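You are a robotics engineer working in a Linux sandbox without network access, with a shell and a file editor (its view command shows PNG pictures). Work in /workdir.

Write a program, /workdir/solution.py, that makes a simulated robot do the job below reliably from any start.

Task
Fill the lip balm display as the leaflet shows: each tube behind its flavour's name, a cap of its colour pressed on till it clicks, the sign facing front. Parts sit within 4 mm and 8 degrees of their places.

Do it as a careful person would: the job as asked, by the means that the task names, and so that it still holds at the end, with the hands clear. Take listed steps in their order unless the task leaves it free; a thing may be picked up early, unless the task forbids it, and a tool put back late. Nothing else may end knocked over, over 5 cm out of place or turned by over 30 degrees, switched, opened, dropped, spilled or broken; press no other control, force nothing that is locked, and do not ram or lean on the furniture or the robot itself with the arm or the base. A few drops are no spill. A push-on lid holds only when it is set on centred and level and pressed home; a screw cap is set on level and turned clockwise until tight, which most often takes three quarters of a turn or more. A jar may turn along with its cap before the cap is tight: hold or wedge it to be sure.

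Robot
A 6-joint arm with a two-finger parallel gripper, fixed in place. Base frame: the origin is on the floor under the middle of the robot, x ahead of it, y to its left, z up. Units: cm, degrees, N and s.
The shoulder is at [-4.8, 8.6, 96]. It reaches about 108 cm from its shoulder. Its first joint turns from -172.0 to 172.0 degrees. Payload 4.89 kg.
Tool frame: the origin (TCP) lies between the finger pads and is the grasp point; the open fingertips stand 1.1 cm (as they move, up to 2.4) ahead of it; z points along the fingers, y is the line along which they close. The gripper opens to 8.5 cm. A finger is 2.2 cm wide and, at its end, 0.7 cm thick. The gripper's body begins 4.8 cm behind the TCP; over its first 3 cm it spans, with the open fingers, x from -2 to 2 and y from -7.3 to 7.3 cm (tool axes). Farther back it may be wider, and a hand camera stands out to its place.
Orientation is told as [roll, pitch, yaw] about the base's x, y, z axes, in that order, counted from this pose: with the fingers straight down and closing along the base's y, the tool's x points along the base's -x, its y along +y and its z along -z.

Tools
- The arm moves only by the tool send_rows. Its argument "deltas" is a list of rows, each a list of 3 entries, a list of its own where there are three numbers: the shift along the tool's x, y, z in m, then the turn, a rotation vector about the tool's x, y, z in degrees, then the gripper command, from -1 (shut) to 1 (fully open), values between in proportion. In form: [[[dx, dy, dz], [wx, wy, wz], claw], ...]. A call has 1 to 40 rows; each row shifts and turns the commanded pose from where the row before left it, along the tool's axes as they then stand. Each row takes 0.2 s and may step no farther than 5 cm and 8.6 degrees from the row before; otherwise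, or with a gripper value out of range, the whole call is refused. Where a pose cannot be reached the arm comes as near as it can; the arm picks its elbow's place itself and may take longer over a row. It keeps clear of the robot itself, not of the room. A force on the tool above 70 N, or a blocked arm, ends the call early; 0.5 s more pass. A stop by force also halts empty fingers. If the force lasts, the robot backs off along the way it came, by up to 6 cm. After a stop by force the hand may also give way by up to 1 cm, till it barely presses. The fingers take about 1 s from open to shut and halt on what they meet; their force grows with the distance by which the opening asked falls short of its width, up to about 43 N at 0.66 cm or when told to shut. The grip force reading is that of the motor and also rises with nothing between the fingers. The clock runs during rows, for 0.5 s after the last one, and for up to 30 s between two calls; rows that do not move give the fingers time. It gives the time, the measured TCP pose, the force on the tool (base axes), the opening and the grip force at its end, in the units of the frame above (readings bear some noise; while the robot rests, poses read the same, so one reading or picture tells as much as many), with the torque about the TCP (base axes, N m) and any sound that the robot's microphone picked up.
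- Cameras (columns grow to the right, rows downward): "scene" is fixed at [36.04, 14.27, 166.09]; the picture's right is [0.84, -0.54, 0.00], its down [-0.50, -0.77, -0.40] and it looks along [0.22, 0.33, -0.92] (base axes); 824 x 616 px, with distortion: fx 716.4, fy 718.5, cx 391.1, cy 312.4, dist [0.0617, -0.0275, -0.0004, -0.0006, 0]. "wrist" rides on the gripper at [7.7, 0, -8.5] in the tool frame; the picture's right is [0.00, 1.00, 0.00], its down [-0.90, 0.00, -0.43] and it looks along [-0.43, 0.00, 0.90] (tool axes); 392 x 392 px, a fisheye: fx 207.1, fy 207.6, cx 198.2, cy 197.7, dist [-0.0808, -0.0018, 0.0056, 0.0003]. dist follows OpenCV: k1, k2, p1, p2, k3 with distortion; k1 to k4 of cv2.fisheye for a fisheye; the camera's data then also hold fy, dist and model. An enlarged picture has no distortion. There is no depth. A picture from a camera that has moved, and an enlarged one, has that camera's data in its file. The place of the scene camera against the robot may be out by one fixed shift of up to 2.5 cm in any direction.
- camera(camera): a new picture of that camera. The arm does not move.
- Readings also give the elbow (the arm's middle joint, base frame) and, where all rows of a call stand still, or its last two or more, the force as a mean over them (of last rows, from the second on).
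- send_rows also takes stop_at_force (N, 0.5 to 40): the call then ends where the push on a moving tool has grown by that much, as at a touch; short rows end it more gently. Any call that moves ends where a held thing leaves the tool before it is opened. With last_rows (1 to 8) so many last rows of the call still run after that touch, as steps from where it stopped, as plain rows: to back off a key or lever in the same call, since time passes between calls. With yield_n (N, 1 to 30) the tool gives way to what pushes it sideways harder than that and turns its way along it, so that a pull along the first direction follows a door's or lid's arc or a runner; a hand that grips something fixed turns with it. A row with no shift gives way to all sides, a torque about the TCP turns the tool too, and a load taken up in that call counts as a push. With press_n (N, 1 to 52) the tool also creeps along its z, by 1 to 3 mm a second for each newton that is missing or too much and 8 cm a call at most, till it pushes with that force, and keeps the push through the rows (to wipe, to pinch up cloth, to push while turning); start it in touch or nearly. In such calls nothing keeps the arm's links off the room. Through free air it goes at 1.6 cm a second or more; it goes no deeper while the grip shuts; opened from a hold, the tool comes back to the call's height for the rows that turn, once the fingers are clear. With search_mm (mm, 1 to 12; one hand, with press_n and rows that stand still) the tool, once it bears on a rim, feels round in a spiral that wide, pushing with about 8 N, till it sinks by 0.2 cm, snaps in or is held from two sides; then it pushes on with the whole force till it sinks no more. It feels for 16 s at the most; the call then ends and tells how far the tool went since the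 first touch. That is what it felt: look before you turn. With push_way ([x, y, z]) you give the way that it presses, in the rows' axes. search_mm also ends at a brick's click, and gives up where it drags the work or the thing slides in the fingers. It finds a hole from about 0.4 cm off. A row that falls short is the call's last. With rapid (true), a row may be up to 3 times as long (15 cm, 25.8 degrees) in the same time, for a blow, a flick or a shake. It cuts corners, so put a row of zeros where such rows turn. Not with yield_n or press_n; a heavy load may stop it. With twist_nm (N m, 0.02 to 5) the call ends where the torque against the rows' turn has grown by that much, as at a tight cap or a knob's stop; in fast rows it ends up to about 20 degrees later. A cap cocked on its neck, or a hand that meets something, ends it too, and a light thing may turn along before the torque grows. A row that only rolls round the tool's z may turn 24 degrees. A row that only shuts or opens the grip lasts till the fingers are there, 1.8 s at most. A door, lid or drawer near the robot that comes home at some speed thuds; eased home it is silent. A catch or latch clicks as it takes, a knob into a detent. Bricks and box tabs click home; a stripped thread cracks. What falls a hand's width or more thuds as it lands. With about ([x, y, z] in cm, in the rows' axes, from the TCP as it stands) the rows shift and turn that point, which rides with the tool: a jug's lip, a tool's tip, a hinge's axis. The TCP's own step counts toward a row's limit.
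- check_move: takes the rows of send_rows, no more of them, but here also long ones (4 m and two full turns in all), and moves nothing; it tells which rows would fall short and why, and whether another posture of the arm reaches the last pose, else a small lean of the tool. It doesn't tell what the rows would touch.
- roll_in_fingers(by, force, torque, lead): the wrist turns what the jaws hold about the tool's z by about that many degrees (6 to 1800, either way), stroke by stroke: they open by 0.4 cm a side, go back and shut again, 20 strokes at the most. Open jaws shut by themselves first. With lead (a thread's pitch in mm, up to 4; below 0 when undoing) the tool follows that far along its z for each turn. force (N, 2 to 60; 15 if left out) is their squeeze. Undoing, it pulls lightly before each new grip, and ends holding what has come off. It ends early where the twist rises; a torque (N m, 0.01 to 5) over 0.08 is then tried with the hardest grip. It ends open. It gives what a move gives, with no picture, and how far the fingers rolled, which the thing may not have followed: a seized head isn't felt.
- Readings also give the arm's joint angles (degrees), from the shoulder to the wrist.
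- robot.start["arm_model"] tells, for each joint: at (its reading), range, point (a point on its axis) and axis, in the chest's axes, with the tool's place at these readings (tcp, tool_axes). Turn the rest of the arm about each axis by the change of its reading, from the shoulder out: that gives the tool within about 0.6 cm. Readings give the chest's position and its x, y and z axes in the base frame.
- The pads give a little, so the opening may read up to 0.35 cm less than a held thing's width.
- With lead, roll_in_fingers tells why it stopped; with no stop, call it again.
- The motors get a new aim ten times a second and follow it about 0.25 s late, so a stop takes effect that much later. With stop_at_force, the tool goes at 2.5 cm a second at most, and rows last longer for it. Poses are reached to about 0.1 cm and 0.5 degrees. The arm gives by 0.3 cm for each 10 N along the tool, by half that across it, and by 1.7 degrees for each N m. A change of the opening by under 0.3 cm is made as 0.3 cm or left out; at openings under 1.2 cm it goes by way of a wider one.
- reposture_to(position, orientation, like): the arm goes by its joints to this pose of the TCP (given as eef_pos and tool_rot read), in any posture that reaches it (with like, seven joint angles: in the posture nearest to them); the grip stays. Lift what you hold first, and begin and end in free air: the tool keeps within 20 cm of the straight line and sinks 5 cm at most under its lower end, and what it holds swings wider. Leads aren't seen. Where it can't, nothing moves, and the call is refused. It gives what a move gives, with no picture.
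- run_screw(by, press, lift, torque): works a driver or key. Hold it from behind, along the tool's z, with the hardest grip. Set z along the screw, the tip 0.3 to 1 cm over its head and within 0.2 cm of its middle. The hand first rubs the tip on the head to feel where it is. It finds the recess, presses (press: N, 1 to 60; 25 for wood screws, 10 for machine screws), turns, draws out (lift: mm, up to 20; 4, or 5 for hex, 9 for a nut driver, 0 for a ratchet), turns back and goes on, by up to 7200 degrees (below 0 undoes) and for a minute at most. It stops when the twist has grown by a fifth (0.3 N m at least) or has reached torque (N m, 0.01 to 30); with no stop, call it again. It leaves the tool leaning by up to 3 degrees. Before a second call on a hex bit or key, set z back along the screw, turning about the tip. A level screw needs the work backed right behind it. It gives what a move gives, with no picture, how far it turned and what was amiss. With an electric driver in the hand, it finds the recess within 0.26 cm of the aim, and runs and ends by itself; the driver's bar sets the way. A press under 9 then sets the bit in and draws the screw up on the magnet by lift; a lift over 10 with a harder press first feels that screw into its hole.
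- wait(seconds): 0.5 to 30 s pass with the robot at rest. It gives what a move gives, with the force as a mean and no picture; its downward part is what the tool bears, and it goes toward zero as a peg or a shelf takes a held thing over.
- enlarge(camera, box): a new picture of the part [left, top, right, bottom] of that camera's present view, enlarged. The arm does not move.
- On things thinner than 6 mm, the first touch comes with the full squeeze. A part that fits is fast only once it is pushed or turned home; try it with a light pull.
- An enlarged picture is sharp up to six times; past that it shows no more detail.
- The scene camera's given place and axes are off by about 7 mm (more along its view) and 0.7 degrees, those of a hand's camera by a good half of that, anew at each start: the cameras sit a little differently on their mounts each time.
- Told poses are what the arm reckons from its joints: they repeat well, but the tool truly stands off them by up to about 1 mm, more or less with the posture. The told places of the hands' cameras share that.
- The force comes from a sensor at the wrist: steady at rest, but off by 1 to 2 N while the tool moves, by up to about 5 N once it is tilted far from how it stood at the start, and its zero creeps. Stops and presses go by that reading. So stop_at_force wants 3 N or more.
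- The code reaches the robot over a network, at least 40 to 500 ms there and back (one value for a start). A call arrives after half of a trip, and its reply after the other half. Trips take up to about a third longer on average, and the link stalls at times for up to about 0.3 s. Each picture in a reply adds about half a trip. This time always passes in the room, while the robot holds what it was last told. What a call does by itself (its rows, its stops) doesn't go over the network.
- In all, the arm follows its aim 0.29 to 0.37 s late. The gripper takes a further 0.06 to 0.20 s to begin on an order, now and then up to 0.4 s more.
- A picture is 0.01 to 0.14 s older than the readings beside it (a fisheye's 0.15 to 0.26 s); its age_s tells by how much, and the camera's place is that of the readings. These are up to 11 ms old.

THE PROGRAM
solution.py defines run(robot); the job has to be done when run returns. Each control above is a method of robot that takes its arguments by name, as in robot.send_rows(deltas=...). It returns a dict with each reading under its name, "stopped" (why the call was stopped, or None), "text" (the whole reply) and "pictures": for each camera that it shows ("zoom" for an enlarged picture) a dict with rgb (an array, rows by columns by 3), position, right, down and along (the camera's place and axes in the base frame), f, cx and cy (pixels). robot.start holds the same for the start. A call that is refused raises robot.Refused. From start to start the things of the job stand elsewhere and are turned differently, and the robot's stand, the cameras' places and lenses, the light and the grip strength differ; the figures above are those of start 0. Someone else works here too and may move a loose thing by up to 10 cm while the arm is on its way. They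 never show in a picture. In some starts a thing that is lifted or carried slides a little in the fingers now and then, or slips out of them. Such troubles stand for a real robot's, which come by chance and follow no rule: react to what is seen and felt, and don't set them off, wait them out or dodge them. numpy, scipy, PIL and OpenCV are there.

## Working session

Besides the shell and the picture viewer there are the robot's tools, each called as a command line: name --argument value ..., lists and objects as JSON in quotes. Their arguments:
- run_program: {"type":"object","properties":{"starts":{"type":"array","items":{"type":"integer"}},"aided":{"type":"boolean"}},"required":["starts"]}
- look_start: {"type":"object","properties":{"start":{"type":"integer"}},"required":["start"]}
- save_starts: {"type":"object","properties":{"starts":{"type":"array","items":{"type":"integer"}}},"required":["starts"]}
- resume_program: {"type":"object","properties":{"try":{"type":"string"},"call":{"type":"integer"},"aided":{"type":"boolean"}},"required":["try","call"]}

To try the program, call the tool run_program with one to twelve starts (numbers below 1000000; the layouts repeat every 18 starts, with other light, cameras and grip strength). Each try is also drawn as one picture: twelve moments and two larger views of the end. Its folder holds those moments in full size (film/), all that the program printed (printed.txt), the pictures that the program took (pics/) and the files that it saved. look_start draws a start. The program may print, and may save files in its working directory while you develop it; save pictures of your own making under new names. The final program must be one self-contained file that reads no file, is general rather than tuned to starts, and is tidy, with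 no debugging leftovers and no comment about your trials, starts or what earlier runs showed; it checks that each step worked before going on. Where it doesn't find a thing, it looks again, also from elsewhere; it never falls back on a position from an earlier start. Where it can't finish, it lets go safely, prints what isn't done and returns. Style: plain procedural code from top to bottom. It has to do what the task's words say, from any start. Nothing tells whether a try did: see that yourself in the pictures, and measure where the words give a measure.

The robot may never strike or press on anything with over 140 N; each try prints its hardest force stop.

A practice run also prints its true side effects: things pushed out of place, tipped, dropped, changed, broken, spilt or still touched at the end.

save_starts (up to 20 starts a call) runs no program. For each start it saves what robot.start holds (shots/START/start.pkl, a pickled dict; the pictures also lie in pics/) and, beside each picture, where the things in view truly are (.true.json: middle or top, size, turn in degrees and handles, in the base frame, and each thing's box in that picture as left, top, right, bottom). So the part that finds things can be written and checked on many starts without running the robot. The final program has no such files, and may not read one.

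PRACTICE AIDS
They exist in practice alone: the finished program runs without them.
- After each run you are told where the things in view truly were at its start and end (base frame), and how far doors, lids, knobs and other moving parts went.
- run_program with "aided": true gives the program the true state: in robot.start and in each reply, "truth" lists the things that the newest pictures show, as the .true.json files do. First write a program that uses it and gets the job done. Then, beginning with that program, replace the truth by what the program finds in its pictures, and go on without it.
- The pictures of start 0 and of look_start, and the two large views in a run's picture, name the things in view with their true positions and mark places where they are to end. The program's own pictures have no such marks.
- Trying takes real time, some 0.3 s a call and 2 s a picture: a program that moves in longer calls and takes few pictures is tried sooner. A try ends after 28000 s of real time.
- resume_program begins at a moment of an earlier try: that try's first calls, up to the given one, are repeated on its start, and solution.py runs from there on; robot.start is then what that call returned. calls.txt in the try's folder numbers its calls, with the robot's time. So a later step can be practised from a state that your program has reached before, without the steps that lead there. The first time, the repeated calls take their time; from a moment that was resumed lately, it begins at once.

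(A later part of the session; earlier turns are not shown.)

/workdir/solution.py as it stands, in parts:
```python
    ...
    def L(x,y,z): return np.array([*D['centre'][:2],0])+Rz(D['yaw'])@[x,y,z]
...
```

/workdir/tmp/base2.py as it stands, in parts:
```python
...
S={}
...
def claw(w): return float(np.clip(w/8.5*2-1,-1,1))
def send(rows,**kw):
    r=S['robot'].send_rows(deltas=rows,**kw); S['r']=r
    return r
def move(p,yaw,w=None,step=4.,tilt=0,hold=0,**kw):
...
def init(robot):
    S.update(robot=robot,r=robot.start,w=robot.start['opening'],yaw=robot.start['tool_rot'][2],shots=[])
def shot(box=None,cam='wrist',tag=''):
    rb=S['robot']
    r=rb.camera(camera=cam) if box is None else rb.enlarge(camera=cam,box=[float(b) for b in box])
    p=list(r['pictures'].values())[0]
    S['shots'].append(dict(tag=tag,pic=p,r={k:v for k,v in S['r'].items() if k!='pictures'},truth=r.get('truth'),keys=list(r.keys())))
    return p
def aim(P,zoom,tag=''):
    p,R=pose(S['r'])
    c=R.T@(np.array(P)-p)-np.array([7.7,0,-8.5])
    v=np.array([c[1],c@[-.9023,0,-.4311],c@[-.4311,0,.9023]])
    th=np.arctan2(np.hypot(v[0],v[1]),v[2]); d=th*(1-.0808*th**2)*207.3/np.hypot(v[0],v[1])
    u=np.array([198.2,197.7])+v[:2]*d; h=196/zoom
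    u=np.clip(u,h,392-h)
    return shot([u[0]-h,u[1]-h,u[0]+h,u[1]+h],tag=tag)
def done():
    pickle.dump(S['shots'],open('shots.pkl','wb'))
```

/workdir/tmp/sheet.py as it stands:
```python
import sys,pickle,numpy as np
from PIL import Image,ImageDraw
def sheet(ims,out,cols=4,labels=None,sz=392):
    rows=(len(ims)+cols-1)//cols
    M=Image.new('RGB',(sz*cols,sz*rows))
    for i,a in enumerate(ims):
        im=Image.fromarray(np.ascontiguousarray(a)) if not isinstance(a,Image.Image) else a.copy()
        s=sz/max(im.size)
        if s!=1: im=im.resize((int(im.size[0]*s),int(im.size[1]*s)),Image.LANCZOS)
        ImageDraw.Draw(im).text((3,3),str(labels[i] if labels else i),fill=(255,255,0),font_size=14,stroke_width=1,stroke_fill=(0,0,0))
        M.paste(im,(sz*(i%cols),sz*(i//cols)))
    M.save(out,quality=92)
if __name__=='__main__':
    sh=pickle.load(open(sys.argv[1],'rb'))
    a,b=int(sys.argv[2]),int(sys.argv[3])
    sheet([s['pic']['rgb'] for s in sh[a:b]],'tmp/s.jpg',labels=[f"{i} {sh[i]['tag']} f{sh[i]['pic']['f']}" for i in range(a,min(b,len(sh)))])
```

```bash
cd /workdir; cat > tmp/chk.py <<'E'
import pickle,numpy as np,sys,json
sys.path.insert(0,'tmp')
from sheet import sheet
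from scipy.spatial.transform import Rotation as Rot
np.set_printoptions(suppress=True,linewidth=200)
Rz=lambda a:Rot.from_euler('z',a,degrees=True).as_matrix()
def reach(p):
    r=np.hypot(p[0]-6,p[1]); return np.hypot(np.sqrt(r*r-13.4**2)-10,p[2]+24.2-96)
for k in range(18):
    t=json.load(open(f'shots/{k}/pics/000_scene.true.json'))['things']
    D=t[0]; L=lambda x,y,z:np.array([*D['centre'][:2],0])+Rz(D['yaw'])@[x,y,z]
    G=[x for x in t if x['name']=='display sign'][0]
    print(k,'slot %.1f'%reach(L(0,6.6,90.5)),'holes %.1f'%max(reach(L(x,y,z+9)) for x in(-5,0,5) for y,z in((2.9,79.4),(-1.5,78.2),(-5.9,77))),
      'tubes',np.sort([round(reach([*x['centre'][:2],85]),1) for x in t[1:10]])[-5:],'sign %.1f'%reach([*G['centre'][:2],90]))
sh=pickle.load(open('runs/007_start3/shots.pkl','rb'))
idx=[i for i,s in enumerate(sh) if s['tag'] in('lift','hover','done','pick5')]
idx=[i for i in idx][16:24]
sh0=pickle.load(open('runs/007_start0/shots.pkl','rb'))
sh14=pickle.load(open('runs/007_start14/shots.pkl','rb'))
j=[i for i,s in enumerate(sh14) if s['tag'] in('lift','hover','done','pick5')]
ims=[sh[i] for i in idx]+[sh14[i] for i in j[-8:-4]]
sheet([s['pic']['rgb'] for s in ims],'tmp/s.jpg',labels=[s['tag'] for s in ims])
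for i in idx: print(sh[i]['tag'],sh[i]['r']['eef_pos'],sh[i]['pic']['position'],sh[i]['pic']['age_s'],[t for t in sh[i]['truth'] if 'cap' in t['name'] and t['centre'][2]>78])
E
python3 tmp/chk.py
```

```text
0 slot 70.2 holes 66.9 tubes [72.5 73.5 75.5 76.2 79. ] sign 62.4
1 slot 66.7 holes 65.2 tubes [69.9 70.6 73.  73.3 76.3] sign 55.1
2 slot 70.0 holes 70.1 tubes [75.  76.6 77.5 78.8 81.3] sign 63.6
3 slot 54.2 holes 64.0 tubes [51.1 52.1 54.1 54.7 57.5] sign 52.1
4 slot 82.8 holes 81.5 tubes [81.3 82.1 84.3 84.8 87.8] sign 69.3
5 slot 68.4 holes 69.1 tubes [76.6 77.6 79.6 80.2 83.1] sign 60.7
6 slot 66.7 holes 67.9 tubes [70.7 71.6 73.6 74.3 77.1] sign 54.7
7 slot 69.8 holes 67.7 tubes [67.2 69.1 69.7 71.3 73.5] sign 57.8
8 slot 73.1 holes 73.2 tubes [73.6 75.2 76.1 77.5 79.9] sign 71.9
9 slot 73.0 holes 71.5 tubes [68.6 70.3 71.1 72.5 74.9] sign 59.6
10 slot 73.3 holes 72.1 tubes [71.5 73.2 74.  75.4 77.8] sign 61.0
11 slot 71.3 holes 71.0 tubes [72.1 72.3 75.2 75.4 78.5] sign 57.9
12 slot 68.2 holes 67.6 tubes [70.  71.  72.9 73.6 76.4] sign 58.1
13 slot 76.9 holes 75.7 tubes [68.1 69.6 70.8 72.  74.5] sign 61.6
14 slot 65.4 holes 76.9 tubes [67.1 69.  69.6 71.3 73.1] sign 67.0
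15 slot 71.4 holes 68.3 tubes [74.8 75.4 78.  78.2 81.3] sign 66.7
16 slot 63.1 holes 61.5 tubes [48.2 49.9 50.9 52.1 54.6] sign 50.7
17 slot 67.8 holes 66.9 tubes [76.2 78.5 78.5 80.3 82.4] sign 59.5
pick5 [39.05, 12.17, 81.49] [32.51 16.08 89.94] 0.249 []
lift [38.95, 12.15, 92.98] [ 32.4   16.03 101.4 ] 0.223 [{'name': 'green cap', 'centre': [39.0, 12.1, 90.9], 'size': [1.6, 1.6, 1.8], 'yaw': -103.0, 'tilt': 0, 'foot_top_z': [90.0, 91.8]}]
hover [66.9, 31.02, 87.61] [67.79 38.69 96.06] 0.238 [{'name': 'green cap', 'centre': [66.8, 31.0, 85.8], 'size': [1.6, 1.6, 1.8], 'yaw': -165.0, 'tilt': 1, 'foot_top_z': [84.8, 86.7]}]
done [66.99, 31.03, 91.57] [ 67.89  38.71 100.  ] 0.218 [{'name': 'green cap', 'centre': [66.8, 30.9, 84.5], 'size': [1.6, 1.6, 1.8], 'yaw': -168.0, 'tilt': 25, 'foot_top_z': [83.3, 85.8]}]
pick5 [40.02, 16.19, 81.54] [33.5  20.1  89.99] 0.247 [{'name': 'green cap', 'centre': [66.8, 30.9, 84.5], 'size': [1.6, 1.6, 1.8], 'yaw': -168.0, 'tilt': 25, 'foot_top_z': [83.3, 85.8]}]
lift [39.97, 16.24, 93.04] [ 33.41  20.17 101.47] 0.238 [{'name': 'green cap', 'centre': [66.8, 30.9, 84.5], 'size': [1.6, 1.6, 1.8], 'yaw': -168.0, 'tilt': 25, 'foot_top_z': [83.3, 85.8]}, {'name': 'pink cap', 'centre': [40.0, 16.2, 91.0], 'size': [1.6, 1.6, 1.8], 'yaw': -103.0, 'tilt': 0, 'foot_top_z': [90.1, 91.9]}]
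hover [61.97, 31.72, 87.6] [62.87 39.38 96.03] 0.231 [{'name': 'green cap', 'centre': [66.8, 30.9, 84.5], 'size': [1.6, 1.6, 1.8], 'yaw': -168.0, 'tilt': 25, 'foot_top_z': [83.3, 85.8]}, {'name': 'pink cap', 'centre': [61.9, 31.6, 85.7], 'size': [1.6, 1.6, 1.8], 'yaw': -166.0, 'tilt': 0, 'foot_top_z': [84.8, 86.6]}]
done [62.02, 31.72, 90.55] [62.84 39.43 98.95] 0.23 [{'name': 'green cap', 'centre': [66.7, 30.9, 84.5], 'size': [1.6, 1.6, 1.8], 'yaw': -170.0, 'tilt': 24, 'foot_top_z': [83.2, 85.8]}, {'name': 'pink cap', 'centre': [62.0, 31.7, 83.6], 'size': [1.6, 1.6, 1.8], 'yaw': -165.0, 'tilt': 0, 'foot_top_z': [82.7, 84.5]}]
```

View /workdir/tmp/s.jpg

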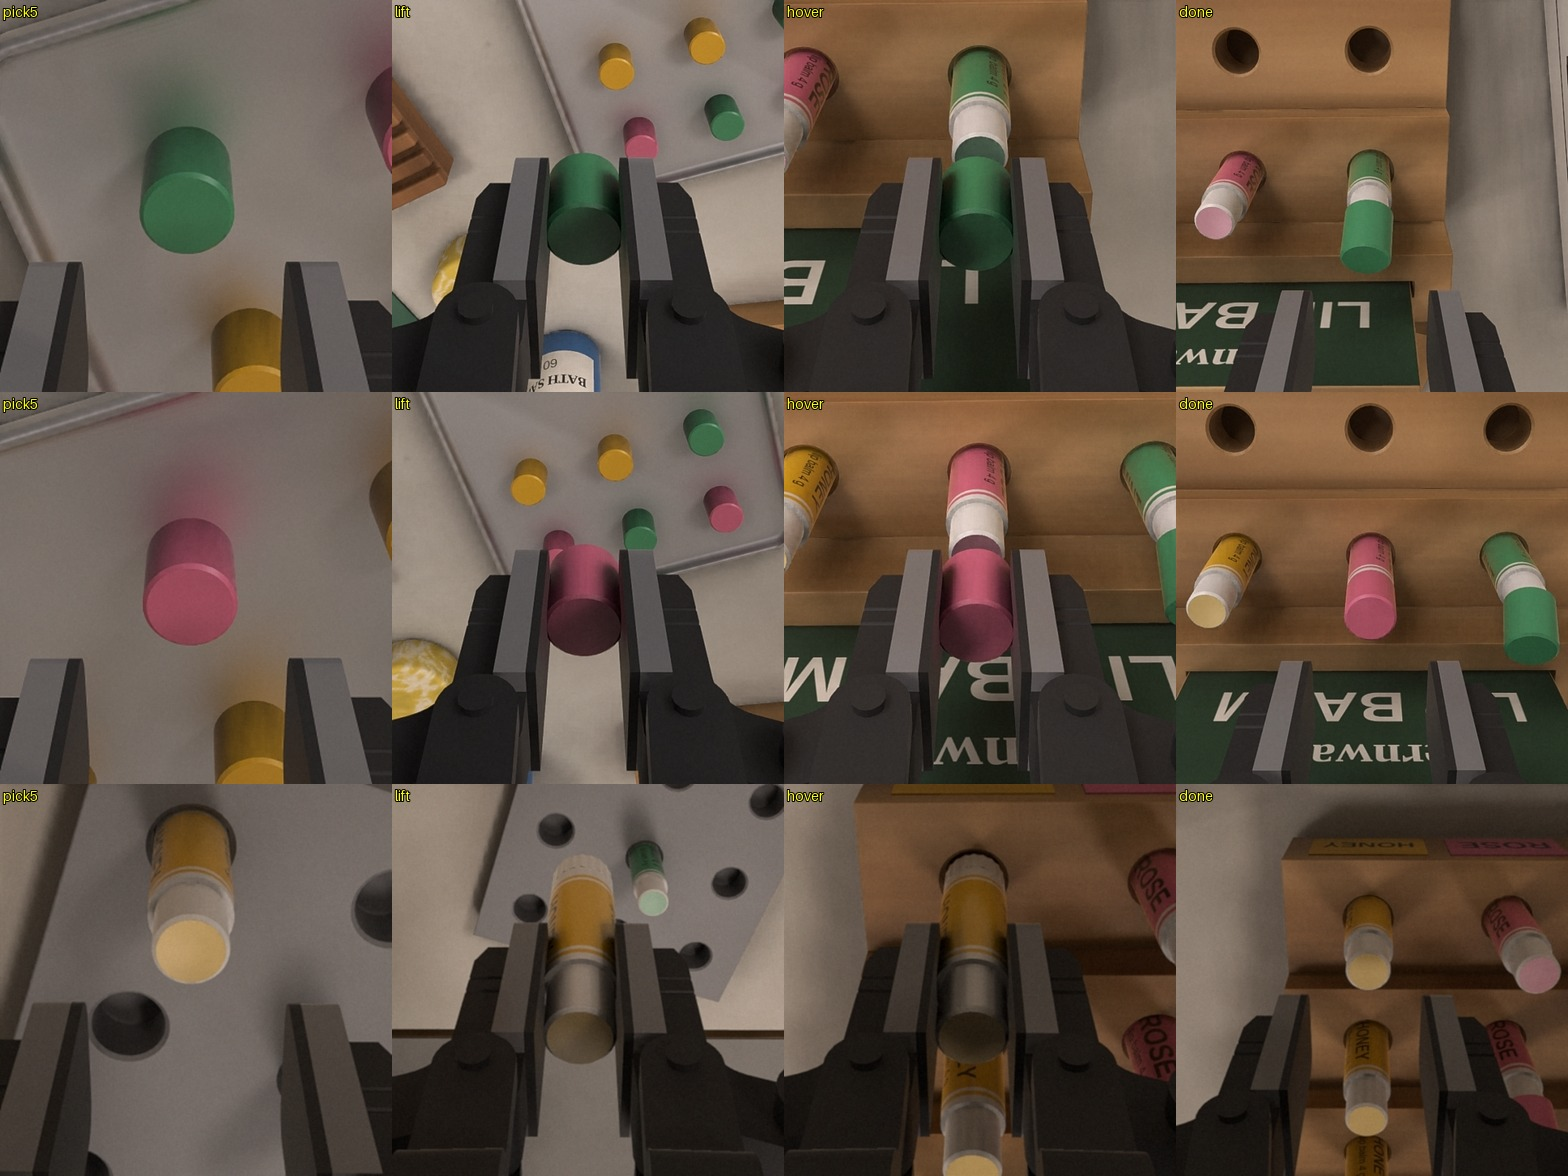

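```bash
cd /workdir; cat > tmp/chk.py <<'E'
import pickle,numpy as np,sys,json,cv2
from scipy.spatial.transform import Rotation as Rot
np.set_printoptions(suppress=True,linewidth=200)
C=np.array([[0,1,0],[-.9026,0,-.4305],[-.4305,0,.9026]]).T
def inhand(s):
    p=s['pic'];M=np.array([p['right'],p['down'],p['along']]).T;R=M@C.T;t=p['position']-R@[7.68,0,-8.41]
    L=[u for u in s['truth'] if 'display' not in u['name'] and np.linalg.norm(u['centre']-t)<3.3]
    if not L: return None,None
    u=min(L,key=lambda u:np.linalg.norm(u['centre']-t)); return u['name'],R.T@(u['centre']-t)
for st in (0,3,14,4):
    sh=pickle.load(open(f'runs/007_start{st}/shots.pkl','rb'))
    for i,s in enumerate(sh[:-1]):
        if s['tag']=='lift' and sh[i+1]['tag']=='hover':
            n,a=inhand(s);_,b=inhand(sh[i+1])
            if n is None or b is None: continue
            A,B=[np.log(x['pic']['rgb'].astype(np.float32)+8) for x in (s,sh[i+1])]
            A,B=[cv2.Sobel(cv2.GaussianBlur(x,(0,0),1.2),cv2.CV_32F,0,1) for x in (A,B)]
            y0,y1=(185,240) if 'cap' in n else (150,250)
            m=cv2.matchTemplate(B[y0-20:y1+20,172:212],A[y0:y1,175:209],cv2.TM_CCOEFF_NORMED)
            y,x=np.unravel_index(m.argmax(),m.shape)
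            print(st,n[:6],a.round(2),(b-a).round(2),'px',y-20,x-3,m.max().round(2),s['r']['opening'],sh[i+1]['r']['opening'],s['r']['gripper_force'])
E
python3 tmp/chk.py
```

```text
0 mint l [ 0.09 -0.13  2.67] [ 0.02  0.09 -0.01] px 0 0 0.99 1.48 1.48 42.8
0 rose l [ 0.09 -0.14  2.75] [ 0.03  0.03 -0.02] px 0 0 0.98 1.48 1.48 42.3
0 honey  [-0.08 -0.14  2.68] [0.03 0.05 0.03] px 0 0 0.97 1.48 1.48 43.1
0 green  [ 0.03 -0.08  2.08] [ 0.03  0.05 -0.02] px 14 3 0.51 1.6 1.55 42.7
0 pink c [-0.16 -0.08  2.21] [-0.   -0.01 -0.03] px 2 -2 0.46 1.6 1.6 42.9
0 mint l [-0.19 -0.05  2.55] [-0.01 -0.04  0.07] px 0 0 0.99 1.52 1.52 42.6
0 rose l [-0.16 -0.06  2.6 ] [0.03 0.   0.  ] px 0 0 0.99 1.52 1.52 42.9
0 honey  [ 0.01 -0.03  2.68] [-0.07 -0.04  0.01] px 0 0 0.97 1.52 1.52 42.6
0 green  [-0.   -0.1   1.98] [0.   0.07 0.04] px 1 -1 0.56 1.6 1.6 42.8
0 pink c [-0.2  -0.05  1.88] [ 0.03 -0.07  0.03] px 2 -3 0.5 1.6 1.6 42.4
0 mint l [-0.18 -0.11  2.46] [ 0.03 -0.03  0.01] px 0 1 0.76 1.52 1.52 42.6
0 rose l [-0.07 -0.08  2.63] [ 0.04 -0.02 -0.02] px 0 0 0.96 1.52 1.52 43.3
0 honey  [-0.03 -0.1   2.65] [-0.04  0.07 -0.  ] px 0 0 0.93 1.52 1.52 42.4
0 green  [-0.1  -0.07  2.03] [-0.01 -0.05 -0.05] px 0 0 0.72 1.6 1.6 42.9
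3 mint l [ 0.03 -0.04  2.71] [-0.17 -0.02  0.  ] px 0 0 0.99 1.52 1.52 22.8
3 rose l [ 0.07 -0.06  2.72] [-0.14 -0.08 -0.  ] px 0 0 0.98 1.52 1.52 22.9
3 honey  [-0.02 -0.05  2.7 ] [-0.16 -0.08 -0.02] px 0 0 0.98 1.56 1.56 23.0
3 green  [-0.03 -0.08  2.07] [-0.07 -0.09 -0.24] px 6 -1 0.79 1.52 1.52 22.8
3 pink c [-0.05 -0.08  2.03] [-0.12 -0.02 -0.12] px 6 1 0.82 1.52 1.52 23.0
3 mint l [ 0.08 -0.04  2.63] [-0.14 -0.11  0.03] px 1 1 0.95 1.52 1.48 22.6
3 rose l [-0.04 -0.07  2.69] [-0.03 -0.05 -0.02] px 0 1 0.96 1.52 1.52 22.7
3 honey  [ 0.12 -0.03  2.61] [-0.12 -0.07 -0.01] px 0 0 0.98 1.52 1.52 22.5
3 green  [ 0.07 -0.1   1.96] [-0.07 -0.06  0.03] px 0 0 0.82 1.52 1.52 22.4
3 pink c [-0.07 -0.01  2.09] [-0.07 -0.11 -0.05] px 0 0 0.82 1.52 1.52 22.1
3 mint l [ 0.05 -0.05  2.6 ] [-0.09 -0.06  0.06] px 0 0 0.99 1.52 1.52 22.7
3 rose l [ 0.04 -0.15  2.53] [-0.11  0.08  0.05] px 0 0 0.99 1.52 1.52 22.7
3 honey  [ 0.13 -0.05  2.8 ] [-0.18 -0.03 -0.08] px 0 0 0.98 1.52 1.52 22.9
3 green  [ 0.07 -0.01  2.1 ] [-0.12 -0.07 -0.08] px 0 0 0.78 1.52 1.52 22.9
14 rose l [1.15 0.02 2.27] [-0.07  0.    0.09] px 0 0 0.92 1.48 1.48 35.5
14 honey  [ 0.12 -0.05  2.67] [-0.06  0.14 -0.02] px 0 0 0.94 1.51 1.51 35.7
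14 green  [0.18 0.02 1.95] [-0.03  0.07 -0.06] px 8 -2 0.72 1.6 1.51 36.1
14 pink c [0.14 0.01 1.87] [-0.14  0.01 -0.07] px 5 3 0.71 1.6 1.51 36.1
14 mint l [-0.04  0.03  2.52] [-0.01 -0.01  0.08] px 0 0 0.93 1.51 1.51 36.0
14 rose l [ 0.17 -0.02  2.78] [-0.07  0.07  0.04] px 0 0 0.92 1.51 1.51 35.3
14 honey  [-0.02 -0.    2.73] [ 0.    0.04 -0.02] px 0 0 0.92 1.57 1.57 35.7
14 green  [0.09 0.01 2.13] [-0.1   0.05  0.08] px -15 3 0.29 1.6 1.6 35.7
14 pink c [-0.02  0.01  2.1 ] [ 0.01  0.07 -0.04] px 8 1 0.25 1.6 1.6 35.9
14 mint l [ 0.08 -0.    2.61] [-0.03  0.01  0.01] px -1 0 0.88 1.51 1.48 35.6
14 rose l [0.04 0.01 2.6 ] [-0.05  0.06  0.03] px 0 0 0.89 1.51 1.51 35.8
14 honey  [0.19 0.01 2.83] [-0.02  0.06  0.07] px 0 0 0.92 1.51 1.51 35.5
14 green  [0.06 0.01 1.9 ] [-0.01  0.07  0.09] px 17 -3 0.28 1.6 1.6 35.5
4 pink c [-0.03 -0.11  1.94] [-0.04  0.02  0.05] px 1 -2 0.76 1.6 1.6 27.6
4 mint l [-0.14 -0.07  2.83] [ 0.06 -0.    0.03] px 0 0 0.97 1.52 1.52 27.6
4 rose l [ 0.   -0.01  2.69] [-0.05 -0.1  -0.01] px 0 0 0.98 1.52 1.52 28.3
4 pink c [-0.07 -0.07  2.02] [ 0.   -0.07 -0.01] px 1 -2 0.83 1.6 1.6 27.7
4 green  [-0.07 -0.06  2.02] [-0.03  0.01  0.05] px 0 0 0.85 1.52 1.52 27.4
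```

```bash
cd /workdir; cat > tmp/chk2.py <<'E'
import pickle,numpy as np,sys
sys.path.insert(0,'tmp')
from sheet import sheet
exec(open('tmp/chk.py').read().split('for st in')[0])
ims=[];lab=[]
for st in (0,3,14):
    sh=pickle.load(open(f'runs/007_start{st}/shots.pkl','rb'));k=0
    for i,s in enumerate(sh[:-1]):
        if s['tag']=='lift' and sh[i+1]['tag']=='hover':
            n,a=inhand(s)
            if n and 'cap' in n and k<3:
                k+=1
                for x in (s,sh[i+1]):
                    ims.append((255*(x['pic']['rgb'][130:290,112:272]/255.)**.6).astype(np.uint8)); lab.append(f"{st} {x['tag']} {x['r']['time_s']}")
sheet(ims,'tmp/s.jpg',cols=6,labels=lab,sz=260)
E
python3 tmp/chk2.py
```

```text
(no output)
```

View /workdir/tmp/s.jpg

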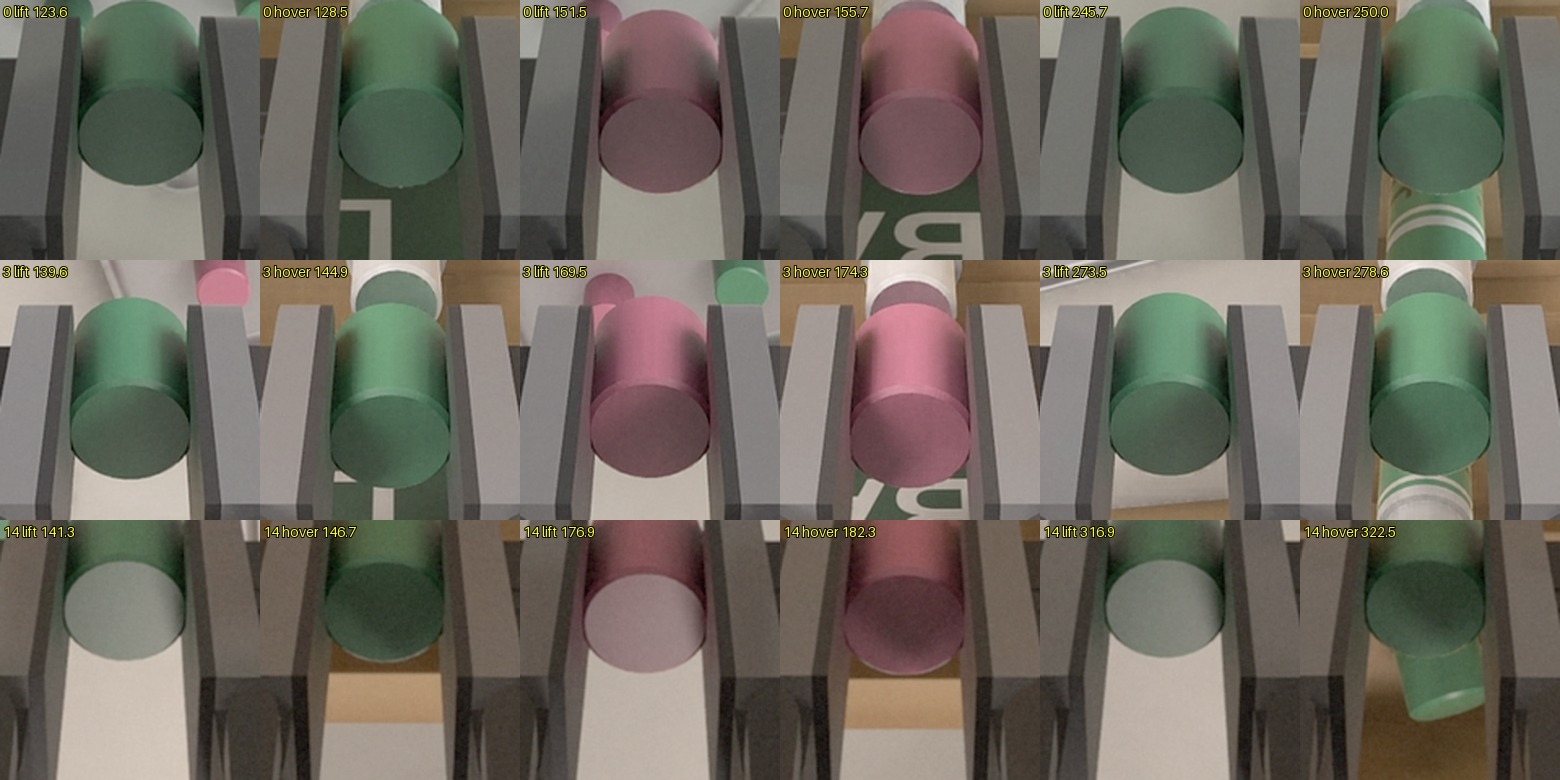

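```bash
cd /workdir; cat tmp/base2.py > solution.py; cat >> solution.py <<'E'
def run(robot):
    init(robot)
    move([62,38,92],0,2.8,hold=3)
    c=claw(2.8)
    def t(name,rows,**kw):
        r=send(rows,**kw); print(name,r['eef_pos'],r['tool_rot'])
    Z=[[0,0,0],[0,0,0],c]
    for i in range(10): t('wig y.02',[[[.004,.004,0],[0,0,0],c],[[-.004,-.004+.0002,0],[0,0,0],c],Z])
    for i in range(10): t('wig x.02',[[[.004,.004,0],[0,0,0],c],[[-.004+.0002,-.004,0],[0,0,0],c],Z])
    for i in range(8): t('zwig y.02',[[[0,0,-.005],[0,0,0],c],[[0,.0002,.005],[0,0,0],c],Z])
    for i in range(8): t('zwig x.02',[[[0,0,-.005],[0,0,0],c],[[.0002,0,.005],[0,0,0],c],Z])
    for i in range(6): t('down',[[[0,0,.002],[0,0,0],c]],stop_at_force=4)
    S['cmd']=None
    D=np.array([66.2,39.9,0]); dy=13-0.7
    L=lambda x,y,z: D+Rz(dy-90)@[x,y,z]
    for a in (0,90):
        move(L(0,-1.5,92),dy+a); move(L(0,-1.5,86),dy+a,hold=2); aim(L(0,-1.5,78.2),6,'hole')
    move(L(0,-1.5,92),dy)
    move(L(0,6.2,88),dy,hold=2); aim(L(0,-1.5,78.2),6,'hole'); aim(L(6,6.6,82.5),4,'slot'); aim(L(-6,6.6,82.5),4,'slot')
    move(L(0,0,95),dy); move([45,20,90],60,2.7,hold=2)
    shot(cam='scene'); shot([420,250,760,590],cam='scene')
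    done()
E
```

```text
(no output)
```

run_program --starts '[7]' --aided true

```text
start 7: the program ran to its end; ended at 72 s after 58 calls; force stops 0; side effects: none; picture: runs/008_start7/film.png
truly, at the start (base frame, cm): lip balm display middle [66.2, 39.9, 78.2], turned -77.0 degrees; mint lip balm middle [54.4, 60.0, 77.6], turned -69.0 degrees; mint lip balm middle [51.8, 54.1, 77.6], turned -19.0 degrees; mint lip balm middle [57.1, 65.9, 77.6], turned 31.0 degrees; rose lip balm middle [48.5, 62.7, 77.6], turned -69.0 degrees; rose lip balm middle [56.1, 55.7, 77.6], turned -19.0 degrees; rose lip balm middle [58.8, 61.6, 77.6], turned 31.0 degrees; honey lip balm middle [50.1, 58.4, 77.6], turned -69.0 degrees; honey lip balm middle [52.8, 64.3, 77.6], turned -19.0 degrees; honey lip balm middle [60.4, 57.3, 77.6], turned 31.0 degrees; display sign middle [70.0, 17.1, 78.0], turned -115.0 degrees; green cap middle [49.0, 16.2, 75.3], turned -97.0 degrees; green cap middle [54.1, 23.9, 75.3], turned -97.0 degrees; green cap middle [57.7, 19.3, 75.3], turned -97.0 degrees; pink cap middle [49.5, 20.3, 75.3], turned -97.0 degrees; pink cap middle [58.2, 23.4, 75.3], turned -97.0 degrees
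truly, at the end (base frame, cm): lip balm display middle [66.2, 39.9, 78.2], turned -77.0 degrees; rose lip balm middle [48.5, 62.7, 77.6], turned -69.0 degrees; display sign middle [70.0, 17.1, 78.0], turned -115.0 degrees; green cap middle [49.0, 16.2, 75.3], turned -97.0 degrees; green cap middle [54.1, 23.9, 75.3], turned -97.0 degrees; green cap middle [57.7, 19.3, 75.3], turned -97.0 degrees; pink cap middle [49.5, 20.3, 75.3], turned -97.0 degrees; pink cap middle [58.2, 23.4, 75.3], turned -97.0 degrees; pink cap middle [57.2, 15.2, 75.3], turned -97.0 degrees; yellow cap middle [50.0, 24.4, 75.3], turned -97.0 degrees; yellow cap middle [53.6, 19.8, 75.3], turned -97.0 degrees; yellow cap middle [53.1, 15.7, 75.3], turned -97.0 degrees; cap tray middle [53.6, 19.8, 74.4], turned -97.0 degrees; soap dish middle [44.8, 3.7, 75.1], turned -2.0 degrees; round soap middle [55.8, 3.7, 75.2], turned -90.0 degrees; salt jar middle [64.0, 3.9, 77.3], turned -90.0 degrees
wig y.02 [62.04, 37.97, 91.99] [0.0, 0.0, 0.0]
wig y.02 [62.01, 37.99, 92.0] [0.0, 0.0, 0.0]
wig y.02 [62.0, 38.01, 92.01] [0.0, 0.0, 0.0]
wig y.02 [61.99, 38.03, 91.99] [0.0, 0.0, 0.0]
wig y.02 [62.04, 38.11, 91.99] [0.0, 0.0, 0.0]
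wig y.02 [62.01, 38.13, 91.99] [0.0, 0.0, 0.0]
wig y.02 [62.03, 38.1, 91.99] [0.0, 0.0, 0.0]
wig y.02 [62.02, 38.12, 91.98] [0.0, 0.0, 0.0]
wig y.02 [61.97, 38.14, 92.0] [0.0, 0.0, 0.0]
wig y.02 [62.01, 38.2, 92.0] [0.0, 0.0, 0.0]
wig x.02 [62.0, 38.21, 91.99] [0.0, 0.0, 0.0]
wig x.02 [61.95, 38.15, 91.99] [0.0, 0.0, 0.0]
wig x.02 [61.94, 38.14, 91.98] [0.0, 0.0, 0.0]
wig x.02 [61.89, 38.18, 92.0] [0.0, 0.0, 0.0]
wig x.02 [61.9, 38.17, 91.99] [0.0, 0.0, 0.0]
wig x.02 [61.91, 38.16, 91.98] [0.0, 0.0, 0.0]
wig x.02 [61.85, 38.18, 91.99] [0.0, 0.0, 0.0]
wig x.02 [61.85, 38.2, 91.99] [0.0, 0.0, 0.0]
wig x.02 [61.86, 38.18, 91.99] [0.0, 0.0, 0.0]
wig x.02 [61.76, 38.23, 91.97] [0.0, 0.0, 0.0]
zwig y.02 [61.76, 38.23, 91.98] [0.0, 0.0, 0.0]
zwig y.02 [61.77, 38.19, 92.03] [0.0, 0.0, 0.0]
zwig y.02 [61.79, 38.29, 91.99] [0.0, 0.0, 0.0]
zwig y.02 [61.79, 38.29, 91.96] [0.0, 0.0, 0.0]
zwig y.02 [61.78, 38.29, 91.95] [0.0, 0.0, 0.0]
zwig y.02 [61.78, 38.28, 92.01] [0.0, 0.0, 0.0]
zwig y.02 [61.78, 38.28, 92.0] [0.0, 0.0, 0.0]
zwig y.02 [61.79, 38.4, 92.02] [0.0, 0.0, 0.0]
zwig x.02 [61.79, 38.39, 92.03] [0.0, 0.0, 0.0]
zwig x.02 [61.78, 38.3, 92.02] [0.0, 0.0, 0.0]
zwig x.02 [61.68, 38.4, 92.04] [0.0, 0.0, 0.0]
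zwig x.02 [61.68, 38.39, 92.04] [0.0, 0.0, 0.0]
zwig x.02 [61.67, 38.39, 92.03] [0.0, 0.0, 0.0]
zwig x.02 [61.67, 38.39, 92.02] [0.0, 0.0, 0.0]
zwig x.02 [61.67, 38.39, 91.99] [0.0, 0.0, 0.0]
zwig x.02 [61.69, 38.37, 91.98] [0.0, 0.0, 0.0]
down [61.68, 38.39, 91.77] [0.0, 0.0, 0.0]
down [61.69, 38.39, 91.55] [0.0, 0.0, 0.0]
down [61.7, 38.37, 91.36] [0.0, 0.0, 0.0]
down [61.68, 38.38, 91.13] [0.0, 0.0, 0.0]
down [61.68, 38.41, 90.95] [0.0, 0.0, 0.0]
down [61.66, 38.37, 90.76] [0.0, 0.0, 0.0]
```

```bash
cd /workdir; python3 - <<'E'
import pickle,sys
sys.path.insert(0,'tmp')
from sheet import sheet
sh=pickle.load(open('runs/008_start7/shots.pkl','rb'))
sheet([s['pic']['rgb'] for s in sh[:5]]+[sh[5]['pic']['rgb'][:, :616]],'tmp/s.jpg',cols=3,sz=480)
E
```

```text
(no output)
```

View /workdir/tmp/s.jpg

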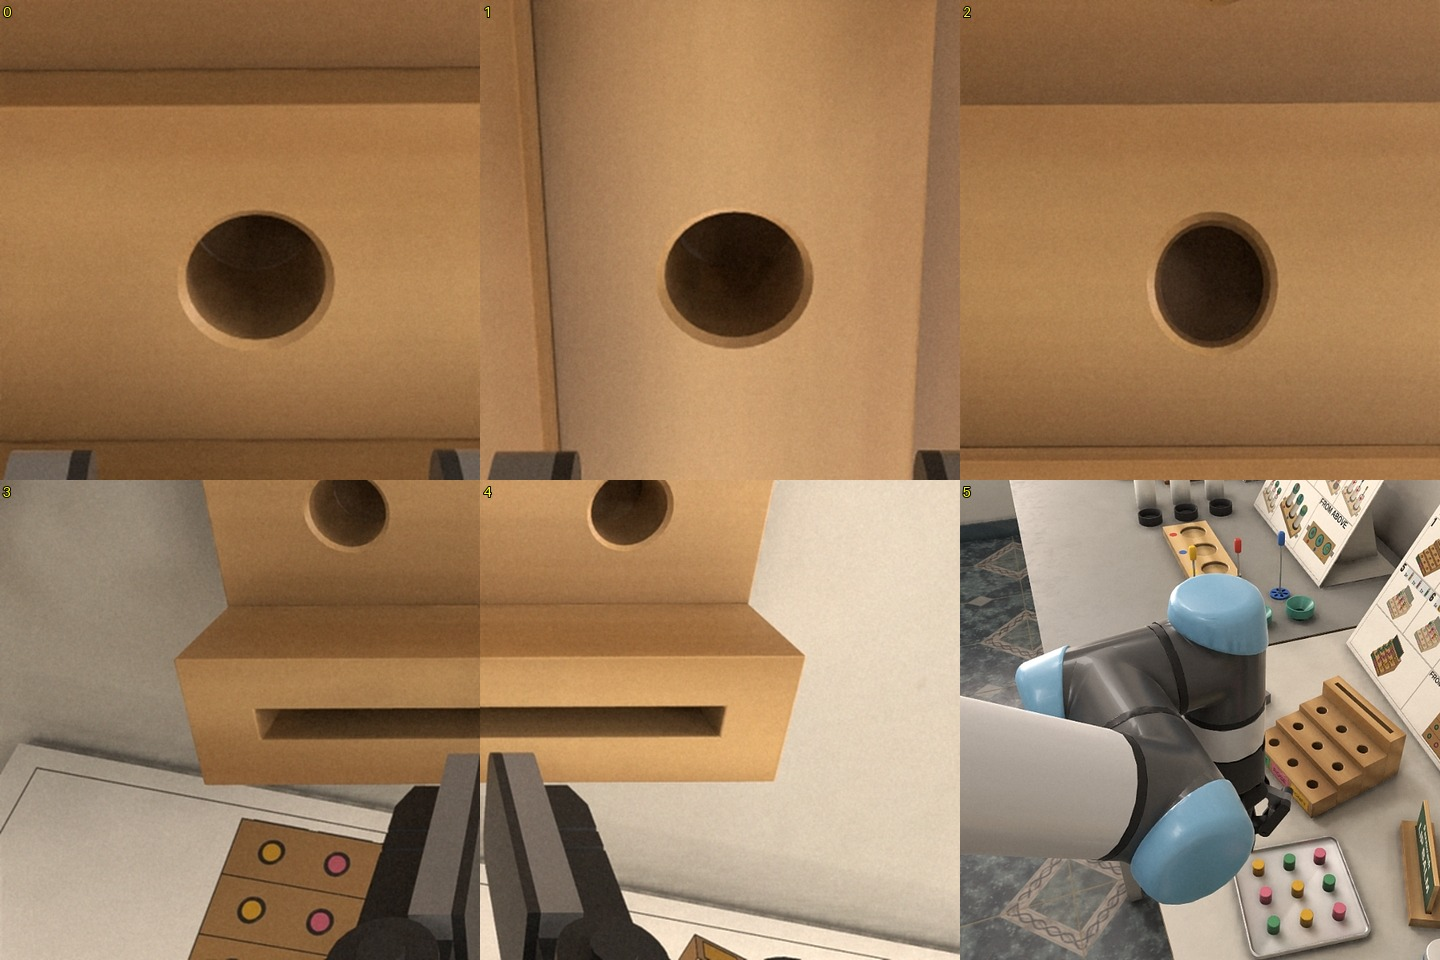

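```bash
cd /workdir; cat > tmp/dims.py <<'E'
import pickle,numpy as np,cv2,sys
from scipy.optimize import least_squares
from scipy.spatial.transform import Rotation as Rot
from scipy import ndimage as ni
np.set_printoptions(suppress=True,linewidth=200,precision=3)
Rz=lambda a:Rot.from_euler('z',a,degrees=True).as_matrix()
s4=pickle.load(open('runs/004_start7/shots.pkl','rb'));s8=pickle.load(open('runs/008_start7/shots.pkl','rb'));s6=pickle.load(open('runs/006_start7/shots.pkl','rb'))
def cam(p,he):
    M=np.array([p['right'],p['down'],p['along']]).T
    u,_,v=np.linalg.svd(M);M=u@v
    return np.array(p['position'])+M@he[:3],M@Rot.from_rotvec(he[3:6]).as_matrix()
def proj(p,X,he):
    c,M=cam(p,he);v=(X-c)@M
    return v[...,:2]/v[...,2:]*p['f']+[p['cx'],p['cy']]
def seg(a,b,n): 
    a,b=np.array(a,float),np.array(b,float);t=(np.arange(n)[:,None]+.5)/n; return a+(b-a)*t,np.tile((b-a)/np.linalg.norm(b-a),(n,1))
def circ(c,r,n,a0=0,a1=2*np.pi):
    a=a0+(a1-a0)*(np.arange(n)+.5)/n;return np.array(c)+r*np.c_[np.cos(a),np.sin(a),0*a],np.c_[-np.sin(a),np.cos(a),0*a]
def strength(p,sig=.8):
    L=np.sqrt(p['rgb'].astype(np.float32));L=cv2.GaussianBlur(L,(0,0),sig)
    return cv2.Sobel(L,cv2.CV_32F,1,0)/8,cv2.Sobel(L,cv2.CV_32F,0,1)/8
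def match(p,U,N,r):
    gx,gy=strength(p);k=np.arange(-r,r+.01,.25);Q=(U[:,None]+N[:,None]*k[:,None]).astype(np.float32)
    g=np.linalg.norm(cv2.remap(gx,Q,None,cv2.INTER_CUBIC)*N[:,None,:1]+cv2.remap(gy,Q,None,cv2.INTER_CUBIC)*N[:,None,1:],axis=2)
    j=g.argmax(1);ok=(j>0)&(j<len(k)-1)&(g.max(1)>.15)&(U.min(1)>3)&(U.max(1)<388)
    return U+N*k[j][:,None],ok
def solve(pics,model,q,he,rs,prior=None):
    for r in rs:
        ob=[]
        for i,p in enumerate(pics):
            X,T=model(q,i);U=proj(p,X,he(q));D=proj(p,X+.01*T,he(q))-U;N=np.c_[-D[:,1],D[:,0]]/np.linalg.norm(D,axis=1)[:,None]
            ob.append((*match(p,U,N,r*p['f']/300),N))
        f=lambda q:np.concatenate([(((proj(p,model(q,i)[0],he(q))-V)*N).sum(1))[ok] for i,(p,(V,ok,N)) in enumerate(zip(pics,ob))]+([prior(q)] if prior else []))
        s=least_squares(f,q,loss='cauchy',f_scale=.3);q=s.x
    print('med',np.median(abs(s.fun)),len(s.fun));return q
def disp(q,i):
    px,y0,py,z0,dz,r,zc,w,sl,sw,sy,zt,yb,ye=q[10:]
    E=[]
    for k in range(3):
        for x in(-px,0,px):E.append(circ([x,y0+k*py,z0+k*dz-zc],r,20))
        E.append(seg([-7,ye+k*py,z0+k*dz],[7,ye+k*py,z0+k*dz],20))
        for x in(-w,w):E.append(seg([x,-7.8+k*4.4,z0+k*dz],[x,-5.5+k*4.4,z0+k*dz],6))
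    for y in(sy-sw,sy+sw,yb,ye+3*py):E.append(seg([-6,y,zt],[6,y,zt],20))
    for x in(-sl,sl):E.append(seg([x,sy-.25,zt],[x,sy+.25,zt],6))
    for x in(-w,w):E.append(seg([x,5.3,zt],[x,7.9,zt],6))
    X,T=[np.concatenate(a) for a in zip(*E)];R=Rz(q[9]);return X@R.T+q[6:9],T@R.T
if __name__=='__main__':
    pics=[s['pic'] for s in s4[2:8]]+[s['pic'] for s in s8[:5]]
    q=np.r_[-.178,-.286,.49,np.radians([.222,.037,.247]),66.2,39.9,74,-77.7,5,-5.9,4.4,3,1.2,.82,.1,8,6.6,.4,6.6,8.5,8.1,-8.1]
    q=solve(pics,disp,q,lambda q:q[:6],(3,2,1.2,.8),lambda q:np.r_[q[8]-74,q[21]-8.5,q[22]+q[23]]*300)
    print(q[:3],np.degrees(q[3:6]),q[6:10]);print(dict(zip('px,y0,py,z0,dz,r,zc,w,sl,sw,sy,zt,yb,ye'.split(','),q[10:].round(3).tolist())))
    np.save('tmp/he7.npy',q[:10])
    from PIL import Image
    he=q[:6]
    ims=[]
    for p,P,top in((s4[13]['pic'],[54.4,60,74.5],6.2),(s4[19]['pic'],[53.6,19.8,74.4],1.8),(s6[19]['pic'],[68,45.4,77.8],6.2)):
        if top>3:
            m=lambda q,i:tuple(np.concatenate(a) for a in zip(circ([q[0],q[1],P[2]+top],q[2],60)))
            c=solve([p],m,np.r_[P[:2],.58],lambda q:he,(1.2,.8,.5))
        else:
            m=lambda q,i:circ([q[0],q[1],P[2]+top],q[2],60)
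            c=solve([p],m,np.r_[P[:2],.72],lambda q:he,(1.2,.8,.5))
        print(c)
        e=cam(p,he)[0]-np.r_[c[:2],0];a=np.arctan2(e[1],e[0]);d=np.array([np.cos(a),np.sin(a),0]);n=np.array([-d[1],d[0],0])
        g=np.arange(-1.2,1.2,.006)
        X=np.r_[c[:2],P[2]+top]+g[:,None,None]*d+g[None,:,None]*n
        ims.append(cv2.remap(p['rgb'],proj(p,X,he).astype(np.float32),None,cv2.INTER_CUBIC))
        for r in((.75,.65) if top>3 else (.8,)):
            h=np.arange(0,top+.01,.05);X=np.r_[c[:2],P[2]]+r*d+h[:,None]*[0,0,1]
            v=cv2.remap(p['rgb'],proj(p,X,he).astype(np.float32)[None],None,cv2.INTER_LINEAR)[0].astype(float)
            gr=np.linalg.norm(np.diff(v,axis=0),axis=1);print(r,[(round(h[i]+.025,2),int(gr[i])) for i in range(len(gr)) if gr[i]>14])
    Image.fromarray(np.hstack(ims)).save('tmp/s.png')
E
python3 tmp/dims.py 2>&1 | sed 's/np.float64//g'
```

```text
med 0.1277105372342588 2429
[-0.201 -0.753  1.232] [0.063 0.078 0.259] [ 66.226  39.875  74.    -77.76 ]
{'px': 5.0, 'y0': -5.92, 'py': 4.401, 'z0': 2.157, 'dz': 1.19, 'r': 0.805, 'zc': 0.04, 'w': 7.988, 'sl': 6.588, 'sw': 0.355, 'sy': 6.606, 'zt': 7.254, 'yb': 8.1, 'ye': -8.1}
med 0.5733471538191327 20
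[54.376 59.998  0.582]
0.75 [((0.12), 20), ((0.22), 20), ((0.28), 48), ((0.33), 21), ((0.38), 23), ((0.43), 30), ((3.28), 74), ((3.32), 31), ((3.38), 59), ((3.42), 58), ((3.48), 14), ((3.52), 80), ((3.58), 32), ((3.72), 23), ((3.78), 29), ((4.03), 22), ((5.22), 26), ((5.28), 19), ((5.43), 52), ((5.48), 21)]
0.65 [((0.02), 44), ((0.08), 15), ((0.12), 25), ((0.18), 27), ((3.02), 28), ((3.08), 80), ((3.18), 70), ((3.22), 41), ((3.28), 36), ((3.32), 76), ((3.38), 19), ((3.52), 31), ((3.58), 20), ((3.78), 14), ((3.82), 18), ((5.08), 30), ((5.22), 22), ((5.28), 58), ((5.33), 14)]
med 0.1653621336285291 9
[53.63  19.832  0.759]
0.8 [((0.43), 35), ((0.48), 48)]
med 0.25006480131531084 8
[67.968 45.392  0.565]
0.75 [((0.33), 16), ((0.38), 42), ((0.43), 29), ((1.02), 14), ((2.48), 14), ((2.52), 48), ((2.62), 30), ((2.68), 38), ((3.18), 102), ((3.22), 44), ((3.28), 62), ((3.32), 81), ((3.42), 84), ((3.48), 50), ((3.82), 17), ((3.92), 14), ((5.13), 18), ((5.18), 31), ((5.33), 20), ((5.38), 97)]
0.65 [((0.08), 19), ((0.12), 43), ((0.18), 27), ((0.78), 15), ((2.28), 35), ((2.33), 30), ((2.38), 17), ((2.43), 40), ((2.48), 16), ((2.92), 45), ((2.98), 92), ((3.08), 81), ((3.12), 59), ((3.18), 35), ((3.22), 89), ((3.28), 26), ((3.62), 17), ((3.68), 15), ((4.98), 35), ((5.03), 17), ((5.18), 97), ((5.22), 30)]
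```

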